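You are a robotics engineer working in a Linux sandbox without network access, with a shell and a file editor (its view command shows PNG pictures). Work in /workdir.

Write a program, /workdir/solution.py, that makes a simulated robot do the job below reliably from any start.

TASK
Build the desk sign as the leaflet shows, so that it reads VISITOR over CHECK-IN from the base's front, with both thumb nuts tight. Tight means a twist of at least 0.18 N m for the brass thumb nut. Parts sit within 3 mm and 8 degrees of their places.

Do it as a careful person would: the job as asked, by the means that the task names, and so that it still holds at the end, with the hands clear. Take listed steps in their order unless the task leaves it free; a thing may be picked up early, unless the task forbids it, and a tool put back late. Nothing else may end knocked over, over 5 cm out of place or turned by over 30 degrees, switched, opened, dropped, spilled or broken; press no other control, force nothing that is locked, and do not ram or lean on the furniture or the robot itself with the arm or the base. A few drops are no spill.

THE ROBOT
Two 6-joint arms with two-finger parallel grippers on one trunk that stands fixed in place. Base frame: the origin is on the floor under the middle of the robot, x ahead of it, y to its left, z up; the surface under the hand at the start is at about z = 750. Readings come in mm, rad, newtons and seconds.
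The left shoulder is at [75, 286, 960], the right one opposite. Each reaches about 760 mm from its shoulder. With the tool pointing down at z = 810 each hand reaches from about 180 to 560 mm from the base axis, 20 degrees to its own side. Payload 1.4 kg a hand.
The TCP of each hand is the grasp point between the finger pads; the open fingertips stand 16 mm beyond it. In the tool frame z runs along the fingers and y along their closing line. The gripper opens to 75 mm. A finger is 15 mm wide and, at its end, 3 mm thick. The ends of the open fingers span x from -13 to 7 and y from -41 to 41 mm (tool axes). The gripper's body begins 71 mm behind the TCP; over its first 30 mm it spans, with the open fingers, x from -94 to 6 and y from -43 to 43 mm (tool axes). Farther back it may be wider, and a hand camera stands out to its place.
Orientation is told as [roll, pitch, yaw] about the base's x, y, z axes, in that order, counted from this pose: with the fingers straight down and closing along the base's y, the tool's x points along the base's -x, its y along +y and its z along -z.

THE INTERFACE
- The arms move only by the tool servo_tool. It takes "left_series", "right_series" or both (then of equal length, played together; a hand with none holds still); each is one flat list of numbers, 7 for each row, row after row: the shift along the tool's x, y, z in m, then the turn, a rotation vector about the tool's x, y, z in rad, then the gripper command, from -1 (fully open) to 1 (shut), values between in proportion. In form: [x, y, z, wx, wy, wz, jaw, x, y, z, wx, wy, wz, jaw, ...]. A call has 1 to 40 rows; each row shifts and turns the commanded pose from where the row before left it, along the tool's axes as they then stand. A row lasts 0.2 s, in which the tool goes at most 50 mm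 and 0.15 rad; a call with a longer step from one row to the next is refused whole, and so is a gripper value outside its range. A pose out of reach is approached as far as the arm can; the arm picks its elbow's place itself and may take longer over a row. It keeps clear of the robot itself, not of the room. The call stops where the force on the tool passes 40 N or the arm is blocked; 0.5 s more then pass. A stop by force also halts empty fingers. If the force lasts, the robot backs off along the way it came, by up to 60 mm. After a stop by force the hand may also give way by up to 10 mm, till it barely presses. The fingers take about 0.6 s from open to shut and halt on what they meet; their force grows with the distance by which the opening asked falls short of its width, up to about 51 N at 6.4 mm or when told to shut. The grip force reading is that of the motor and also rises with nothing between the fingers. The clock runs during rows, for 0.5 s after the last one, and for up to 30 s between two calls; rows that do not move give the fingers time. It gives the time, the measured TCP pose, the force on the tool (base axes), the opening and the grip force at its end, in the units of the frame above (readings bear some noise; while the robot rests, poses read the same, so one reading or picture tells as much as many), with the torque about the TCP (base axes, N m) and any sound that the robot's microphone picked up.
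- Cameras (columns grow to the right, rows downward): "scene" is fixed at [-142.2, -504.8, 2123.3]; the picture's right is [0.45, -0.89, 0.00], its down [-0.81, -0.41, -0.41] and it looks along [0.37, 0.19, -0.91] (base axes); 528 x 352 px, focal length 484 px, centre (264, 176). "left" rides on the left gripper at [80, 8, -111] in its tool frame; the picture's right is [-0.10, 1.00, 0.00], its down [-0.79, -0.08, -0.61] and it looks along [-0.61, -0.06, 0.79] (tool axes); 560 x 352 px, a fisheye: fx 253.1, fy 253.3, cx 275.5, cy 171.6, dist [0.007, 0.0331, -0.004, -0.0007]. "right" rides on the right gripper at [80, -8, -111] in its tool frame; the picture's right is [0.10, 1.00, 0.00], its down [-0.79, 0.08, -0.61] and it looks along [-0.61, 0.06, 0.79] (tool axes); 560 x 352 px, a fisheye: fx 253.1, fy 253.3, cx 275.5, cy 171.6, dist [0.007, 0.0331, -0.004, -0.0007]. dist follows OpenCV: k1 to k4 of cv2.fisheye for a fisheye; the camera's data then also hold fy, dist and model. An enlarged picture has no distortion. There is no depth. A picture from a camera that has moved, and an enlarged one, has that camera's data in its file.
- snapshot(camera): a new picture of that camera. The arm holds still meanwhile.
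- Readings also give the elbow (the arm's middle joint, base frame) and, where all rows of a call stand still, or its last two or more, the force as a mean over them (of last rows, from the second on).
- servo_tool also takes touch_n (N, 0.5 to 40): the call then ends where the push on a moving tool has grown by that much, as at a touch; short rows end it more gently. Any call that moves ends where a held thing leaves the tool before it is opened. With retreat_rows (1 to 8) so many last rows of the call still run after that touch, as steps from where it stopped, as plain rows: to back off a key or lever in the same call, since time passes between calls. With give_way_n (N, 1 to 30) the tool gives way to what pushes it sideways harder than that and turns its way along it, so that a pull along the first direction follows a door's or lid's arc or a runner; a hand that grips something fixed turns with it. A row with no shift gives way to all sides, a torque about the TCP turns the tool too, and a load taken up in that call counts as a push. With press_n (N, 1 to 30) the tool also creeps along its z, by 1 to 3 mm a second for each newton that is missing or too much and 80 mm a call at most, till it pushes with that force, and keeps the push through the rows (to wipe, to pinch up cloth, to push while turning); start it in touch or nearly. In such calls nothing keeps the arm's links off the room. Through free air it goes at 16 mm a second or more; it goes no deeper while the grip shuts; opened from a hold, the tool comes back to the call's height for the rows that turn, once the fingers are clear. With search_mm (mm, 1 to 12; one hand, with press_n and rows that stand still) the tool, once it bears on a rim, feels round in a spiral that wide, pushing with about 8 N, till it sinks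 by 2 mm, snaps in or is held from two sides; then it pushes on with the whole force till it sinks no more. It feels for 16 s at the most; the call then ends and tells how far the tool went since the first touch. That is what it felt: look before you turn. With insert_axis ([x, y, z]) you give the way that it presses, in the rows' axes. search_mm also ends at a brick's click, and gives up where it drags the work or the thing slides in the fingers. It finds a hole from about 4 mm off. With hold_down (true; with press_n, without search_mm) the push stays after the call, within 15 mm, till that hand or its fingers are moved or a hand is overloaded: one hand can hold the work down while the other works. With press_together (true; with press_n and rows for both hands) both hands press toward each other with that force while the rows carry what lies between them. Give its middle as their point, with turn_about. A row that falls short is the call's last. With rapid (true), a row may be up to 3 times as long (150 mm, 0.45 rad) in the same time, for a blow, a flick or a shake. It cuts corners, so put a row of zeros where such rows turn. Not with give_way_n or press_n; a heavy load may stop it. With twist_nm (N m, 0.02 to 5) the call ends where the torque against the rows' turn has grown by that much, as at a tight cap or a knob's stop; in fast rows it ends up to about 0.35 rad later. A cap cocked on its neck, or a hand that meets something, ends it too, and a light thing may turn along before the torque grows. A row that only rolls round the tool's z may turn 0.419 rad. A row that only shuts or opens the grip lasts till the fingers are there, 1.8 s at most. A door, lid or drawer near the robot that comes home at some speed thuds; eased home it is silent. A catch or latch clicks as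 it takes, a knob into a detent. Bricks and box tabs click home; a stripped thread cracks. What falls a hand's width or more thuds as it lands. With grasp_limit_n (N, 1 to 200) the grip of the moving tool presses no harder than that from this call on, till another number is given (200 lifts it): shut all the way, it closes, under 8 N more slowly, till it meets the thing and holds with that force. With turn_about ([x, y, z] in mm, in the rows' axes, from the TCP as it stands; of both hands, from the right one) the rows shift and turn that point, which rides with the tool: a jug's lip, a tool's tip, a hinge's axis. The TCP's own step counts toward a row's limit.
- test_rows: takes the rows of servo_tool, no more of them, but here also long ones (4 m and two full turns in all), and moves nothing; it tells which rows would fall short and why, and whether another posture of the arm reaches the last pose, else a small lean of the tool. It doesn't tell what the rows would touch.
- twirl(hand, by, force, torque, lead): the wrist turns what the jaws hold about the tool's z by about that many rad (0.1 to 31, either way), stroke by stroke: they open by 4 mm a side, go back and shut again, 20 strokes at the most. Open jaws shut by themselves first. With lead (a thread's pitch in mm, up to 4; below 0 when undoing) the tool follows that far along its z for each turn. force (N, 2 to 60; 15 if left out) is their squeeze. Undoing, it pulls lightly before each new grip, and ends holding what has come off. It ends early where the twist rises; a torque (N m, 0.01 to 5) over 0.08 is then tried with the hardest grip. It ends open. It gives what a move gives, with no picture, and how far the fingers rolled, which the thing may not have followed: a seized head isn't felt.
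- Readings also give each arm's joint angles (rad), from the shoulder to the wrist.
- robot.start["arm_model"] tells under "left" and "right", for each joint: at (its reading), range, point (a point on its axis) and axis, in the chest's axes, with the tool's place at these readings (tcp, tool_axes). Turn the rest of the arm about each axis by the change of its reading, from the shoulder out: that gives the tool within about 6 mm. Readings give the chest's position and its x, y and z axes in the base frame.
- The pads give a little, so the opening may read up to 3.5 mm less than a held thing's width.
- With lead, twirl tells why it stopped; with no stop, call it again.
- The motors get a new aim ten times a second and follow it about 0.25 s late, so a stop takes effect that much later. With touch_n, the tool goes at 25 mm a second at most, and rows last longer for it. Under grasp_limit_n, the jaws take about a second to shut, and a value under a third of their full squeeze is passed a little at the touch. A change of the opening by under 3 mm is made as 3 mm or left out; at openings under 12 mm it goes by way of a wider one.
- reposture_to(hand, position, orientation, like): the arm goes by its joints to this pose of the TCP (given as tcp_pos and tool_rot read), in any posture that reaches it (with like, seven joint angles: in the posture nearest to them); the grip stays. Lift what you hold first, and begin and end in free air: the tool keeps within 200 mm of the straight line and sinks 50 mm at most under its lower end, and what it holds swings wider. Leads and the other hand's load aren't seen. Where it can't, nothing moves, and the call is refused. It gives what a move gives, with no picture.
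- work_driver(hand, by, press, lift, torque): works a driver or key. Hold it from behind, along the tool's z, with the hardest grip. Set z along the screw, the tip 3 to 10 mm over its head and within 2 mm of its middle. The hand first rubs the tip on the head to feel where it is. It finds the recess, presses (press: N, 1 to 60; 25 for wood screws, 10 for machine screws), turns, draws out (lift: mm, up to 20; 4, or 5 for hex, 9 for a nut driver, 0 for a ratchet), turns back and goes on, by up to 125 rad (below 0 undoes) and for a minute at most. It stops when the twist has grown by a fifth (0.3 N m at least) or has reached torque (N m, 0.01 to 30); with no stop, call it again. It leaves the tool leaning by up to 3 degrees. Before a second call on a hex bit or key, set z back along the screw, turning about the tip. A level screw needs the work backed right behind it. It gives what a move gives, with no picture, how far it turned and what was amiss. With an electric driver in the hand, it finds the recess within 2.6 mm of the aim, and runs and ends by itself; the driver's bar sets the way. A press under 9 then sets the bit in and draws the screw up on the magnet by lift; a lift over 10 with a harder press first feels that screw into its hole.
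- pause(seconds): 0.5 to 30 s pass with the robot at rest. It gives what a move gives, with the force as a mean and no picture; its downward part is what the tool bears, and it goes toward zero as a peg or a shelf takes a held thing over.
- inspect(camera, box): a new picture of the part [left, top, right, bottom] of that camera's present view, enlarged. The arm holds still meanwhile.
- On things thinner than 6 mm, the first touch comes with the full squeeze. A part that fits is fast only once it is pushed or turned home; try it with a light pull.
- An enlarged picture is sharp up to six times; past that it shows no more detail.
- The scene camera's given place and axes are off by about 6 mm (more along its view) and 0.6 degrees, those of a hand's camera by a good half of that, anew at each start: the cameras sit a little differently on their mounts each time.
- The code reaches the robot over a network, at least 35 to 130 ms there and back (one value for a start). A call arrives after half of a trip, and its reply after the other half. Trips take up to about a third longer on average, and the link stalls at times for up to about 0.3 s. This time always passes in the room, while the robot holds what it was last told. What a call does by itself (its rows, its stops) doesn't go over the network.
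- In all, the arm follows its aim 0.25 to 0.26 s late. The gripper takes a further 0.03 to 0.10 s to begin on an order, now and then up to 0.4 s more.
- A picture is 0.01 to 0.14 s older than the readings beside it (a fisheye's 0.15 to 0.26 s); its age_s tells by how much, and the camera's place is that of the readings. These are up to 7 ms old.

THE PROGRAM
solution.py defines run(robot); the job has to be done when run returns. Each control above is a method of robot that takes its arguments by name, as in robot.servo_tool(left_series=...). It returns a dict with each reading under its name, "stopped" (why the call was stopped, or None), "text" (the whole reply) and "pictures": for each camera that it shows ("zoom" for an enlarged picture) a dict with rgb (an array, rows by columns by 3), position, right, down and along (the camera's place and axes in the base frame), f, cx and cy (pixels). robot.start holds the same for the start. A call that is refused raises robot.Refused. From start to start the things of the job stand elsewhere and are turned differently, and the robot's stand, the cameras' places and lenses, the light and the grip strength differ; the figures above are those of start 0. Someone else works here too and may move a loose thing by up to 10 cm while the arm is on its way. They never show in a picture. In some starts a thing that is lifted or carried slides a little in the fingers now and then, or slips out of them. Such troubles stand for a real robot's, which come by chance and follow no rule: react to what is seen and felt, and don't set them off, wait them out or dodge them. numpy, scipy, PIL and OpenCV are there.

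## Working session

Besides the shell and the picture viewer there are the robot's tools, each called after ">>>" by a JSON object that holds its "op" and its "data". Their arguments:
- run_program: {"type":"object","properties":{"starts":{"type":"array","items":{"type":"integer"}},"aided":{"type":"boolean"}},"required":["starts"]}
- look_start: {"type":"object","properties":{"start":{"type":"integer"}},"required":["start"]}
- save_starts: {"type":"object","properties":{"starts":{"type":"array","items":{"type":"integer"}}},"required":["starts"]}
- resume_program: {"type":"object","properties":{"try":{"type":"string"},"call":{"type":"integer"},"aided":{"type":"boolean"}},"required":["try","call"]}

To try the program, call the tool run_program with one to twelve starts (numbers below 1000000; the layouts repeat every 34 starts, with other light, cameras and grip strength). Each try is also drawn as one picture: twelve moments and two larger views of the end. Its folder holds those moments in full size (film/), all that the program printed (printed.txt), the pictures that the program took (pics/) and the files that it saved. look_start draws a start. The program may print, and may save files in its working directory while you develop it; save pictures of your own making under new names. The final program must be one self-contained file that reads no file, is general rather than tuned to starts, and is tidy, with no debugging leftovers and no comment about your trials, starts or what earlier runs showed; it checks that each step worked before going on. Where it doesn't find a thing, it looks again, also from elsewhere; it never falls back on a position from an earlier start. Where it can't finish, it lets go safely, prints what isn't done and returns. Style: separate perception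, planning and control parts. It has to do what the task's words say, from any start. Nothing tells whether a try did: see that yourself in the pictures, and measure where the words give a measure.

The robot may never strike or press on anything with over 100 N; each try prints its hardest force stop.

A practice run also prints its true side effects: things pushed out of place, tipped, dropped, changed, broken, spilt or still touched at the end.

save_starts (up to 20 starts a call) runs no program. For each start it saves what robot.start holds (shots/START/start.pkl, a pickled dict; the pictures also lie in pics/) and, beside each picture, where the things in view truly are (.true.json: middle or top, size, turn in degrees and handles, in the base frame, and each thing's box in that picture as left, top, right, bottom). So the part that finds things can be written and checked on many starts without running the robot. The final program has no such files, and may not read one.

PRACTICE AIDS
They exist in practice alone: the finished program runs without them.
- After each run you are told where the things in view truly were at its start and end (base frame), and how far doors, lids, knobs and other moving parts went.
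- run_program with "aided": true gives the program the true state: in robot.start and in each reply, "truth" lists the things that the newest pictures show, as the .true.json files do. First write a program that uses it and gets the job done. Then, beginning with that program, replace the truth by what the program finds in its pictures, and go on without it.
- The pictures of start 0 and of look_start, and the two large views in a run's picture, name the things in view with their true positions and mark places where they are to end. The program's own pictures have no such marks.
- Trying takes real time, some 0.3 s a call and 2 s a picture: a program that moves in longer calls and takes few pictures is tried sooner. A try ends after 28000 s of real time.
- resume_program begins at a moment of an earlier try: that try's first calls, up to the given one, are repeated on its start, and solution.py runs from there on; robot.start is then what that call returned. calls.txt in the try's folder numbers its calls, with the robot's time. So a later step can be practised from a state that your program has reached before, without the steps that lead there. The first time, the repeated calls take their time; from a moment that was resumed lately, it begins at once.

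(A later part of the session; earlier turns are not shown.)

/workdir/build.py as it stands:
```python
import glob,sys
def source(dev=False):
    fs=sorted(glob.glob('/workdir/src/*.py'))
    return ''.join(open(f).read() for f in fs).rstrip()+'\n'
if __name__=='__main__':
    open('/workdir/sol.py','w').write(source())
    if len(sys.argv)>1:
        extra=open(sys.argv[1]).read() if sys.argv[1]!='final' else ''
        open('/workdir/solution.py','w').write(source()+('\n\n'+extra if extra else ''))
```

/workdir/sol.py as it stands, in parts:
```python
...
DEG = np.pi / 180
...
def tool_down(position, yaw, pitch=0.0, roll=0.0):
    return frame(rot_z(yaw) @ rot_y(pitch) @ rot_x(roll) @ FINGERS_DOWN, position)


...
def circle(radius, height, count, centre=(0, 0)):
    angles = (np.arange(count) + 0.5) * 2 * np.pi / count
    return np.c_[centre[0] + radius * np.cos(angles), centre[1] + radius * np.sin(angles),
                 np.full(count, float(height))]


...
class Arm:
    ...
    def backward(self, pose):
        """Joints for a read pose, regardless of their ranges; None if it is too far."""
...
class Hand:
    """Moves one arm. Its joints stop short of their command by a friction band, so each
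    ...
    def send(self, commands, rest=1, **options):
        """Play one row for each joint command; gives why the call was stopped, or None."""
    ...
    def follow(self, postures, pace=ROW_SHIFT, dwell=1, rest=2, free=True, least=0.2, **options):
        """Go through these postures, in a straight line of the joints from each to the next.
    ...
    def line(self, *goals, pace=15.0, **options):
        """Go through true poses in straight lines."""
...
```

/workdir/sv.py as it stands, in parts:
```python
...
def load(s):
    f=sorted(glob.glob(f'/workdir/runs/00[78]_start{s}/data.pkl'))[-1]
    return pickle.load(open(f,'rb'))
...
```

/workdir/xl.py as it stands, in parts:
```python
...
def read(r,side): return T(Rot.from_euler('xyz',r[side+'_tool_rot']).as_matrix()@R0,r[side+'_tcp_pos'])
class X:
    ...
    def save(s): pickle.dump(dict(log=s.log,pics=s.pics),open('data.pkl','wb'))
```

View /workdir/v/a.png

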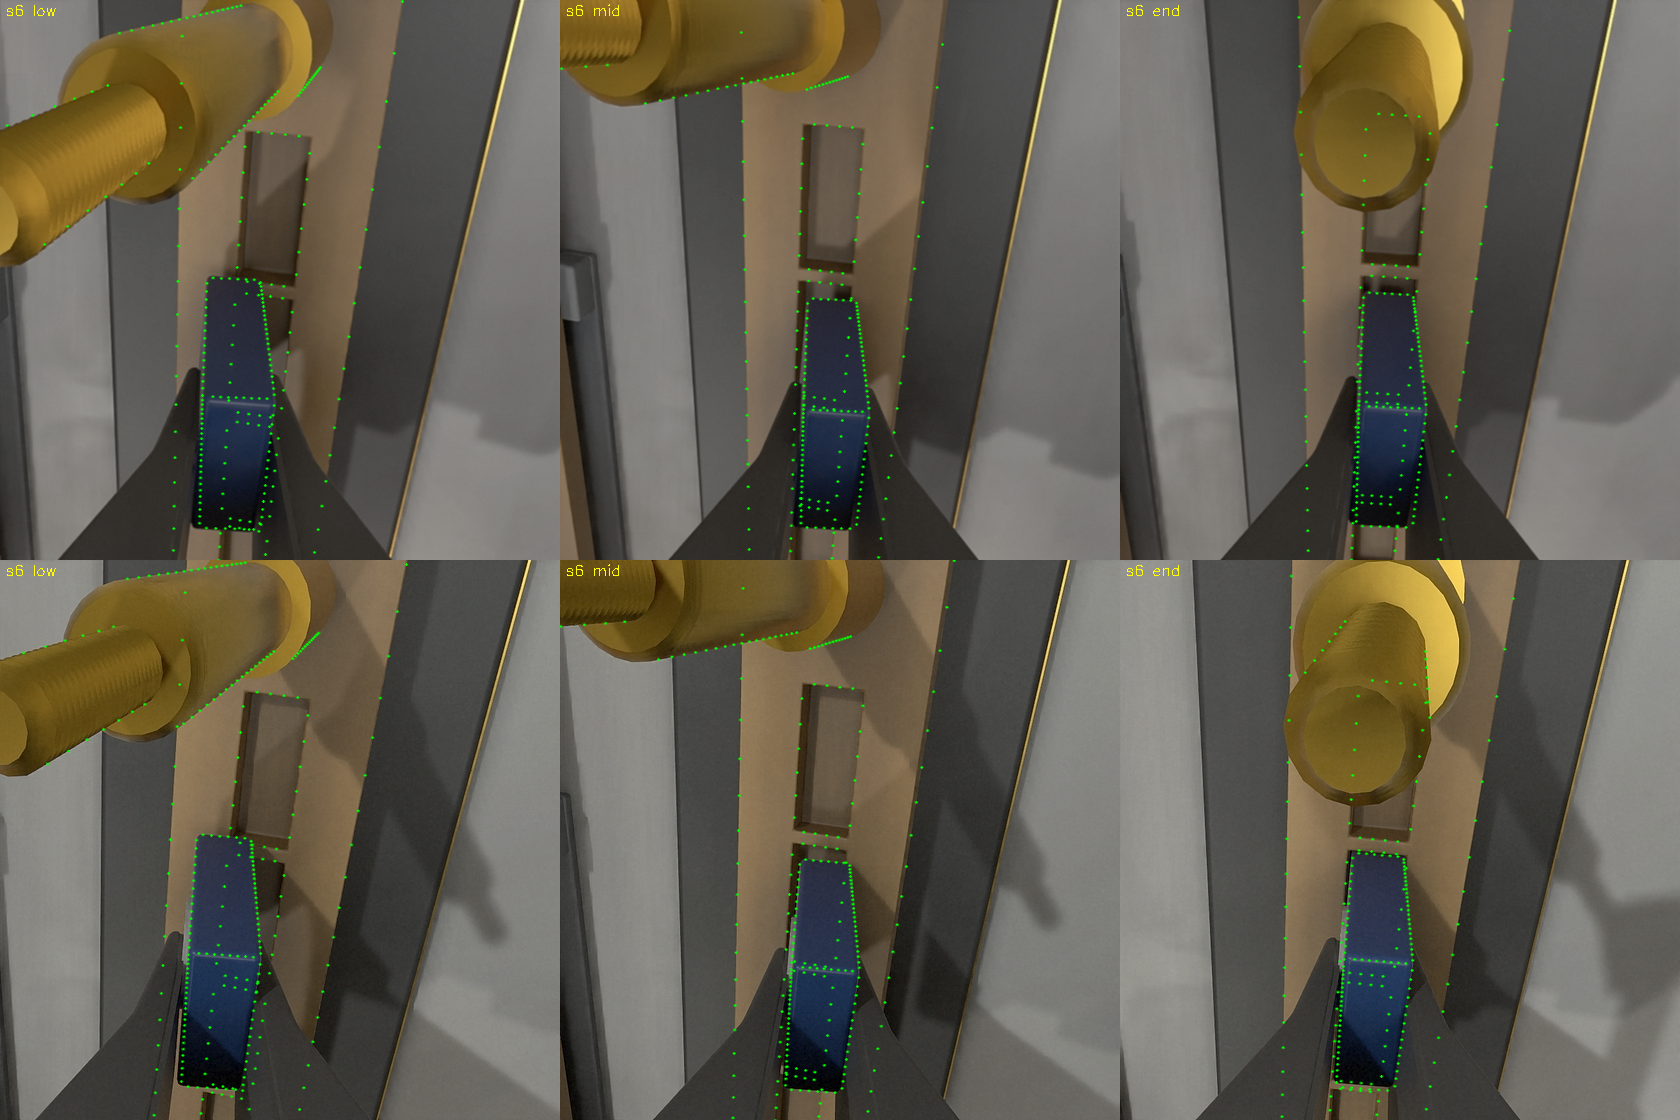

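```bash
cd /workdir && cat > e2.py <<'EOF'
exec(open('/workdir/devx.py').read())
def run(robot):
    h = Hand(robot, 'right'); L = Hand(robot, 'left'); L.follow([L.arm.backward(tool_down((200, 520, 985), 55 * DEG))])
    q0 = h.arm.backward(tool_down((360, -150, 930), 90 * DEG, -15 * DEG)); h.follow([q0]); log = []
    rng = np.random.default_rng(0); c = h.command.copy()
    def go(c, rows=1, rest=1):
        h.send(list(np.linspace(h.command, c, rows + 1)[1:]), rest=rest); log.append(np.r_[c, h.joints, h.reading['right_joint angles']])
    for size, n in ((0.002, 35), (0.004, 22)):
        for d in (1, -1):
            for i in range(n):
                c = c + d * size * np.array([1, 1, -1, -1, 1, 1]); go(c)
    for size, rows in ((0.012, 1), (0.012, 5)):
        for d in (1, -1):
            for i in range(9):
                c = c + d * size * np.array([1, 1, -1, -1, 1, 1]); go(c, rows)
    for i in range(3): h.reading = robot.pause(seconds=3); log.append(np.r_[c, h.joints, h.reading['right_joint angles']])
    np.save('log.npy', np.array(log))
EOF
python build.py e2.py
```

```text
(no output)
```

>>> {"op": "run_program", "data": {"starts": [5]}}

```text
start 5: the program ran to its end; ended at 180 s after 155 calls; force stops 0; side effects: none; picture: runs/012_start5/film.png
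truly, at the start (base frame, mm): slotted rail middle [516.0, -150.0, 771.0], turned -90.0 degrees; top rail middle [454.0, -150.0, 769.0], turned -90.0 degrees; letter c tile middle [244.0, 169.0, 774.0], turned -66.0 degrees; letter h tile middle [400.0, -449.0, 779.0], turned -93.0 degrees; letter e tile middle [584.0, 92.0, 774.0], turned 25.0 degrees; letter c tile middle [243.0, -409.0, 774.0], turned -49.0 degrees; letter k tile middle [516.0, -410.0, 774.0], turned -56.0 degrees; dash tile middle [217.0, 88.0, 774.0], turned 69.0 degrees; letter i tile middle [400.0, 150.0, 779.0], turned -90.0 degrees; letter n tile middle [267.0, -95.0, 774.0], turned -80.0 degrees; letter v tile middle [356.0, 311.0, 774.0], turned -171.0 degrees; letter i tile middle [472.0, -504.0, 779.0], turned -93.0 degrees; letter s tile middle [475.0, 202.0, 779.0], turned -90.0 degrees; letter i tile middle [239.0, -220.0, 774.0], turned -13.0 degrees; letter t tile middle [256.0, 23.0, 774.0], turned -75.0 degrees; letter o tile middle [532.0, -356.0, 774.0], turned 85.0 degrees
truly, at the end (base frame, mm): slotted rail middle [516.0, -150.0, 771.0], turned -90.0 degrees; top rail middle [454.0, -150.0, 769.0], turned -90.0 degrees; letter c tile middle [244.0, 169.0, 774.0], turned -66.0 degrees; letter h tile middle [400.0, -449.0, 779.0], turned -93.0 degrees; letter e tile middle [584.0, 92.0, 774.0], turned 25.0 degrees; letter c tile middle [243.0, -409.0, 774.0], turned -49.0 degrees; letter k tile middle [516.0, -410.0, 774.0], turned -56.0 degrees; dash tile middle [217.0, 88.0, 774.0], turned 69.0 degrees; letter i tile middle [400.0, 150.0, 779.0], turned -90.0 degrees; letter n tile middle [267.0, -95.0, 774.0], turned -80.0 degrees; letter v tile middle [356.0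, 311.0, 774.0], turned -171.0 degrees; letter i tile middle [472.0, -504.0, 779.0], turned -93.0 degrees; letter s tile middle [475.0, 202.0, 779.0], turned -90.0 degrees; letter i tile middle [239.0, -220.0, 774.0], turned -13.0 degrees; letter t tile middle [256.0, 23.0, 774.0], turned -75.0 degrees; letter o tile middle [532.0, -356.0, 774.0], turned 85.0 degrees
```

```bash
cd /workdir && python - <<'EOF'
import numpy as np
try:
    import matplotlib; matplotlib.use('Agg'); import matplotlib.pyplot as plt
except Exception as e: print(e); plt=None
L=np.load('runs/012_start5/log.npy'); c,q=L[:,:6]*1000,L[:,6:12]*1000
import cv2
ims=[]
for j in range(6):
    im=np.full((330,520,3),255,'u1'); x=q[:,j]-q[:,j].min(); y=c[:,j]-q[:,j]
    for k in range(-20,21,10): cv2.line(im,(0,165-k*6),(520,165-k*6),(220,220,220)); cv2.putText(im,str(k),(0,165-k*6),0,.4,(0,0,0))
    for a,b,col in ((0,70,(255,0,0)),(70,114,(0,160,0)),(114,132,(0,0,255)),(132,153,(0,0,0))):
        P=np.c_[30+x[a:b]*4.4,165-y[a:b]*6].round().astype('i4'); cv2.polylines(im,[P],False,col,1,cv2.LINE_AA)
        for p in P: cv2.circle(im,tuple(map(int,p)),2,col,-1)
    cv2.putText(im,f'J{j+1}',(480,15),0,.5,(0,0,0)); ims.append(im)
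cv2.imwrite('v/a.png',np.vstack([np.hstack(ims[:3]),np.hstack(ims[3:])]))
print((q[-4:]-q[-4]).round(1))
EOF
```

```text
No module named 'matplotlib'
[[ 0.   0.   0.   0.   0.   0. ]
 [-0.5 -1.3  2.1 -0.2 -0.8 -0.6]
 [-1.  -2.5  3.5 -0.3 -0.8 -1.1]
 [-1.4 -2.6  4.1  0.  -0.4 -0.8]]
```

View /workdir/v/a.png

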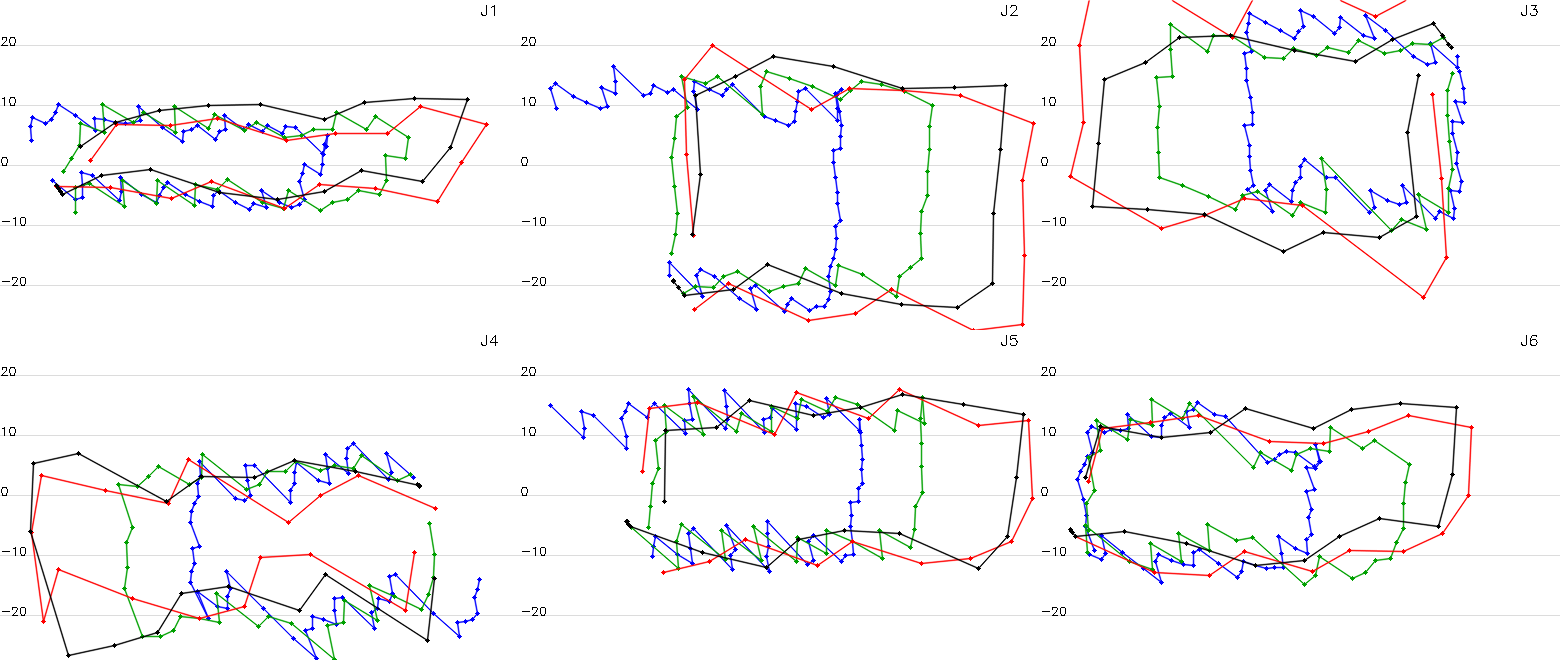

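```bash
cd /workdir; ls; wc -l src/*.py; cat src/00_head.py src/10_geometry.py src/20_arm.py
```

```text
__pycache__
build.py
cal
campose.py
dev.py
devx.py
e1.py
e2.py
fing.py
fitkin.py
geo.py
k5.pkl
meas.py
mont.py
off.py
pics
runs
shots
sol.py
solution.py
src
start0
sv.py
t1.py
t2.py
tcal.py
tr.py
v
views.py
xl.py
   24 src/00_head.py
  121 src/10_geometry.py
  109 src/20_arm.py
  268 src/30_shapes.py
  202 src/40_picture.py
  155 src/45_adjust.py
  317 src/50_find.py
  160 src/70_plan.py
  153 src/80_hand.py
 1509 total
"""Build the desk sign: VISITOR over CHECK-IN, both thumb nuts tight.

Parts: geometry and models, perception, planning, control, the job.
Lengths are in mm, angles in rad, poses are 4 x 4 matrices in the robot's base frame.
"""
import copy
import functools
import heapq
import itertools
from collections import namedtuple

import cv2
import numpy as np
from scipy import ndimage
from scipy.optimize import linear_sum_assignment
from scipy.sparse import coo_matrix
from scipy.sparse.csgraph import connected_components
from scipy.spatial import ConvexHull, cKDTree
from scipy.spatial.transform import Rotation



class Trouble(Exception):
    """A step didn't work out."""

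# ======================================================================================
# Geometry
# ======================================================================================

DEG = np.pi / 180
UP = np.array([0.0, 0.0, 1.0])
FINGERS_DOWN = np.diag([-1.0, 1.0, -1.0])


def rot_x(angle):
    c, s = np.cos(angle), np.sin(angle)
    return np.array([[1, 0, 0], [0, c, -s], [0, s, c]])


def rot_y(angle):
    c, s = np.cos(angle), np.sin(angle)
    return np.array([[c, 0, s], [0, 1, 0], [-s, 0, c]])


def rot_z(angle):
    c, s = np.cos(angle), np.sin(angle)
    return np.array([[c, -s, 0], [s, c, 0], [0, 0, 1]])


def rotation(vector):
    return cv2.Rodrigues(np.array(vector, float))[0]


def rotation_vector(matrix):
    return Rotation.from_matrix(matrix[:3, :3]).as_rotvec()


def frame(axes=None, origin=(0, 0, 0)):
    pose = np.eye(4)
    if axes is not None:
        pose[:3, :3] = axes
    pose[:3, 3] = origin
    return pose


def shift(x, y, z):
    return frame(None, (x, y, z))


def inverse(pose):
    return frame(pose[:3, :3].T, -pose[:3, :3].T @ pose[:3, 3])


def transform(pose, points):
    return np.asarray(points, float) @ pose[:3, :3].T + pose[:3, 3]


def twist_frame(twist):
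    return frame(rotation(twist[:3]), twist[3:])


def nudged(pose, twist):
    """The pose turned about its own origin and shifted, both along the base's axes."""
    return frame(rotation(twist[:3]) @ pose[:3, :3], pose[:3, 3] + twist[3:])


def difference(start, goal):
    """The twist by which `start` has to be nudged to become `goal`."""
    return np.r_[rotation_vector(goal[:3, :3] @ start[:3, :3].T), goal[:3, 3] - start[:3, 3]]


def raised(pose, height):
    return shift(0, 0, height) @ pose


def heading(vector):
    return np.arctan2(vector[1], vector[0])


def unit(vectors):
    return vectors / np.maximum(np.linalg.norm(vectors, axis=-1, keepdims=True), 1e-12)


def tool_down(position, yaw, pitch=0.0, roll=0.0):
    return frame(rot_z(yaw) @ rot_y(pitch) @ rot_x(roll) @ FINGERS_DOWN, position)


def box_corners(low, high):
    return np.array(list(itertools.product(*zip(low, high))), float)


def circle(radius, height, count, centre=(0, 0)):
    angles = (np.arange(count) + 0.5) * 2 * np.pi / count
    return np.c_[centre[0] + radius * np.cos(angles), centre[1] + radius * np.sin(angles),
                 np.full(count, float(height))]


class Solid:
    """A convex body, given by its corners."""

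    def __init__(self, corners):
        self.corners = np.array(corners, float)
        self.planes = np.unique(ConvexHull(self.corners).equations.round(5), axis=0)

    @classmethod
    def box(cls, low, high):
        return cls(box_corners(low, high))

    @classmethod
    def cylinder(cls, radius, bottom, top, centre=(0, 0)):
        return cls(np.r_[circle(radius, bottom, 12, centre), circle(radius, top, 12, centre)])

    def distance(self, points):
        """How far points lie outside the nearest face's plane; negative inside."""
        return (points @ self.planes[:, :3].T + self.planes[:, 3]).max(axis=-1)

    def hides(self, eye, points, margin=0.0):
        """Which sight lines from the eye to the points pass through the body."""
        outside = self.planes[:, :3] @ eye + self.planes[:, 3] - margin
        rate = (points - eye) @ self.planes[:, :3].T
        crossing = -outside / np.where(np.abs(rate) < 1e-9, 1e-9, rate)
        enters = np.where(rate <= -1e-9, crossing, 0).max(axis=-1)
        leaves = np.where(rate > -1e-9, crossing, 1).min(axis=-1)
        return enters < np.minimum(leaves, 1)


# ======================================================================================
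# Models: the arms
# ======================================================================================

UPPER_ARM, FOREARM, WRIST_LINK, ELBOW_BEND = 264.0, 252.24, 74.0, 1.811
WRIST_TO_TCP = np.array([44.0, 0.0, 166.3])
JOINT_LOW = np.array([-2.2, -1.536, 0.035, -1.536, -1.536, -2.059])
JOINT_HIGH = np.array([2.2, 2.059, 3.054, 1.536, 1.536, 2.059])
MAX_GAP = 75.0


class Arm:
    """Kinematics of one arm, and how its true pose departs from the one that is read.

    Joints: azimuth, shoulder, elbow, wrist pitch, wrist roll, spin. The errors are joint
    offsets, the foot's place, the camera's mount, sag under gravity and backlash.
    """

    OFFSET, FOOT, MOUNT, SAG, PLAY = (slice(0, 6), slice(6, 12), slice(12, 18), slice(18, 25),
                                      slice(25, 31))
    TYPICAL = np.r_[np.zeros(25), np.array([-0.15, 0, 0, 0, -0.1, -0.05]) * DEG]
    SPREAD = np.r_[[2 * DEG] * 6, [0.6 * DEG] * 3, [6.0] * 3, [0.22 * DEG] * 3, 2.2, 2.2, 4.5,
                   [0.8 * DEG] * 7, [0.08 * DEG] * 6]

    def __init__(self, side, mount):
        self.side = side
        self.foot = np.array([60.0, -300.0 if side == "right" else 300.0, 960.0])
        self.mount = mount
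        self.errors = self.TYPICAL.copy()

    @staticmethod
    def _slopes(joints):
        """How far the upper arm, the forearm and the wrist link point below the level."""
        return np.cumsum(joints[1:4]) - [np.pi / 2, ELBOW_BEND, np.pi / 2]

    def skeleton(self, joints):
        """Places of the shoulder, the elbow and the two wrist joints."""
        slopes = self._slopes(joints)
        links = np.array([UPPER_ARM, FOREARM, WRIST_LINK])
        out = 20 + np.r_[0, np.cumsum(links * np.cos(slopes))]
        down = np.r_[0, np.cumsum(links * np.sin(slopes))]
        return self.foot + np.c_[out * np.cos(joints[0]), out * np.sin(joints[0]), -down]

    def forward(self, joints):
        pitch = self._slopes(joints)[2] - np.pi / 2
        axes = tool_down((0, 0, 0), joints[0], pitch, joints[4])[:3, :3] @ rot_z(joints[5])
        return frame(axes, self.skeleton(joints)[3] + axes @ WRIST_TO_TCP)

    def backward(self, pose):
        """Joints for a read pose, regardless of their ranges; None if it is too far."""
        wrist = pose[:3, 3] - pose[:3, :3] @ WRIST_TO_TCP - self.foot
        azimuth = heading(wrist)
        axes = rot_z(-azimuth) @ pose[:3, :3]
        roll = np.arcsin(np.clip(axes[1, 2], -1, 1))
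        pitch = np.arctan2(-axes[0, 2], -axes[2, 2])
        spin = heading((rot_y(pitch) @ rot_x(roll) @ FINGERS_DOWN).T @ axes[:, 0])
        out = np.hypot(wrist[0], wrist[1]) - 20 + WRIST_LINK * np.sin(pitch)
        down = -wrist[2] - WRIST_LINK * np.cos(pitch)
        cosine = (out**2 + down**2 - UPPER_ARM**2 - FOREARM**2) / (2 * UPPER_ARM * FOREARM)
        if abs(cosine) > 1:
            return None
        bend = np.arccos(cosine)
        shoulder = np.pi / 2 + np.arctan2(down, out) - np.arctan2(
            FOREARM * np.sin(bend), UPPER_ARM + FOREARM * cosine)
        elbow = bend - np.pi / 2 + ELBOW_BEND
        return np.array([azimuth, shoulder, elbow, pitch + np.pi - shoulder - elbow, roll, spin])

    def true_tool(self, joints, preload=0.0, errors=None):
        errors = self.errors if errors is None else errors
        slopes = self._slopes(joints)
        upper, fore, hand = np.cos(slopes) * [1, 1, np.cos(joints[4])]
        sideways = np.sin(slopes[2]) * np.sin(joints[4])
        loads = errors[self.SAG] * [upper, fore, hand, fore, hand, hand, sideways]
        sag = np.array([0, loads[:3].sum(), loads[3:5].sum(), loads[5], loads[6], 0])
        tool = self.forward(joints + errors[self.OFFSET] + sag + errors[self.PLAY] * preload)
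        foot = shift(*self.foot)
        return foot @ twist_frame(errors[self.FOOT]) @ inverse(foot) @ tool

    def true_mount(self, errors=None):
        return self.mount @ twist_frame((self.errors if errors is None else errors)[self.MOUNT])

    def true_camera(self, joints, preload=0.0, errors=None):
        return self.true_tool(joints, preload, errors) @ self.true_mount(errors)

    def camera_response(self, joints, preload):
        """The camera's twist, in its own axes, for one spread of each error."""
        back = inverse(self.true_camera(joints, preload))
        moved = [back @ self.true_camera(joints, preload, self.errors + step)
                 for step in np.diag(self.SPREAD) * 0.01]
        return np.array([np.r_[rotation_vector(m), m[:3, 3]] for m in moved]).T / 0.01

    def joints_for(self, tool, preload=0.0, margin=0.03):
        """Joint readings at which the tool truly has this pose; None if out of reach."""
        read = tool
        for _ in range(4):
            joints = self.backward(read)
            if joints is None:
                return None
            read = nudged(read, difference(self.true_tool(joints, preload), tool))
        joints = self.backward(read)
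        return joints if joints is not None and joint_room(joints) > margin else None


def joint_room(joints):
    """How far the joints are from the nearest end of range, or from a stretched elbow."""
    stretch = joints[2] - (ELBOW_BEND - np.pi / 2) - 0.15
    return min((joints - JOINT_LOW).min(), (JOINT_HIGH - joints).min(), stretch)
```

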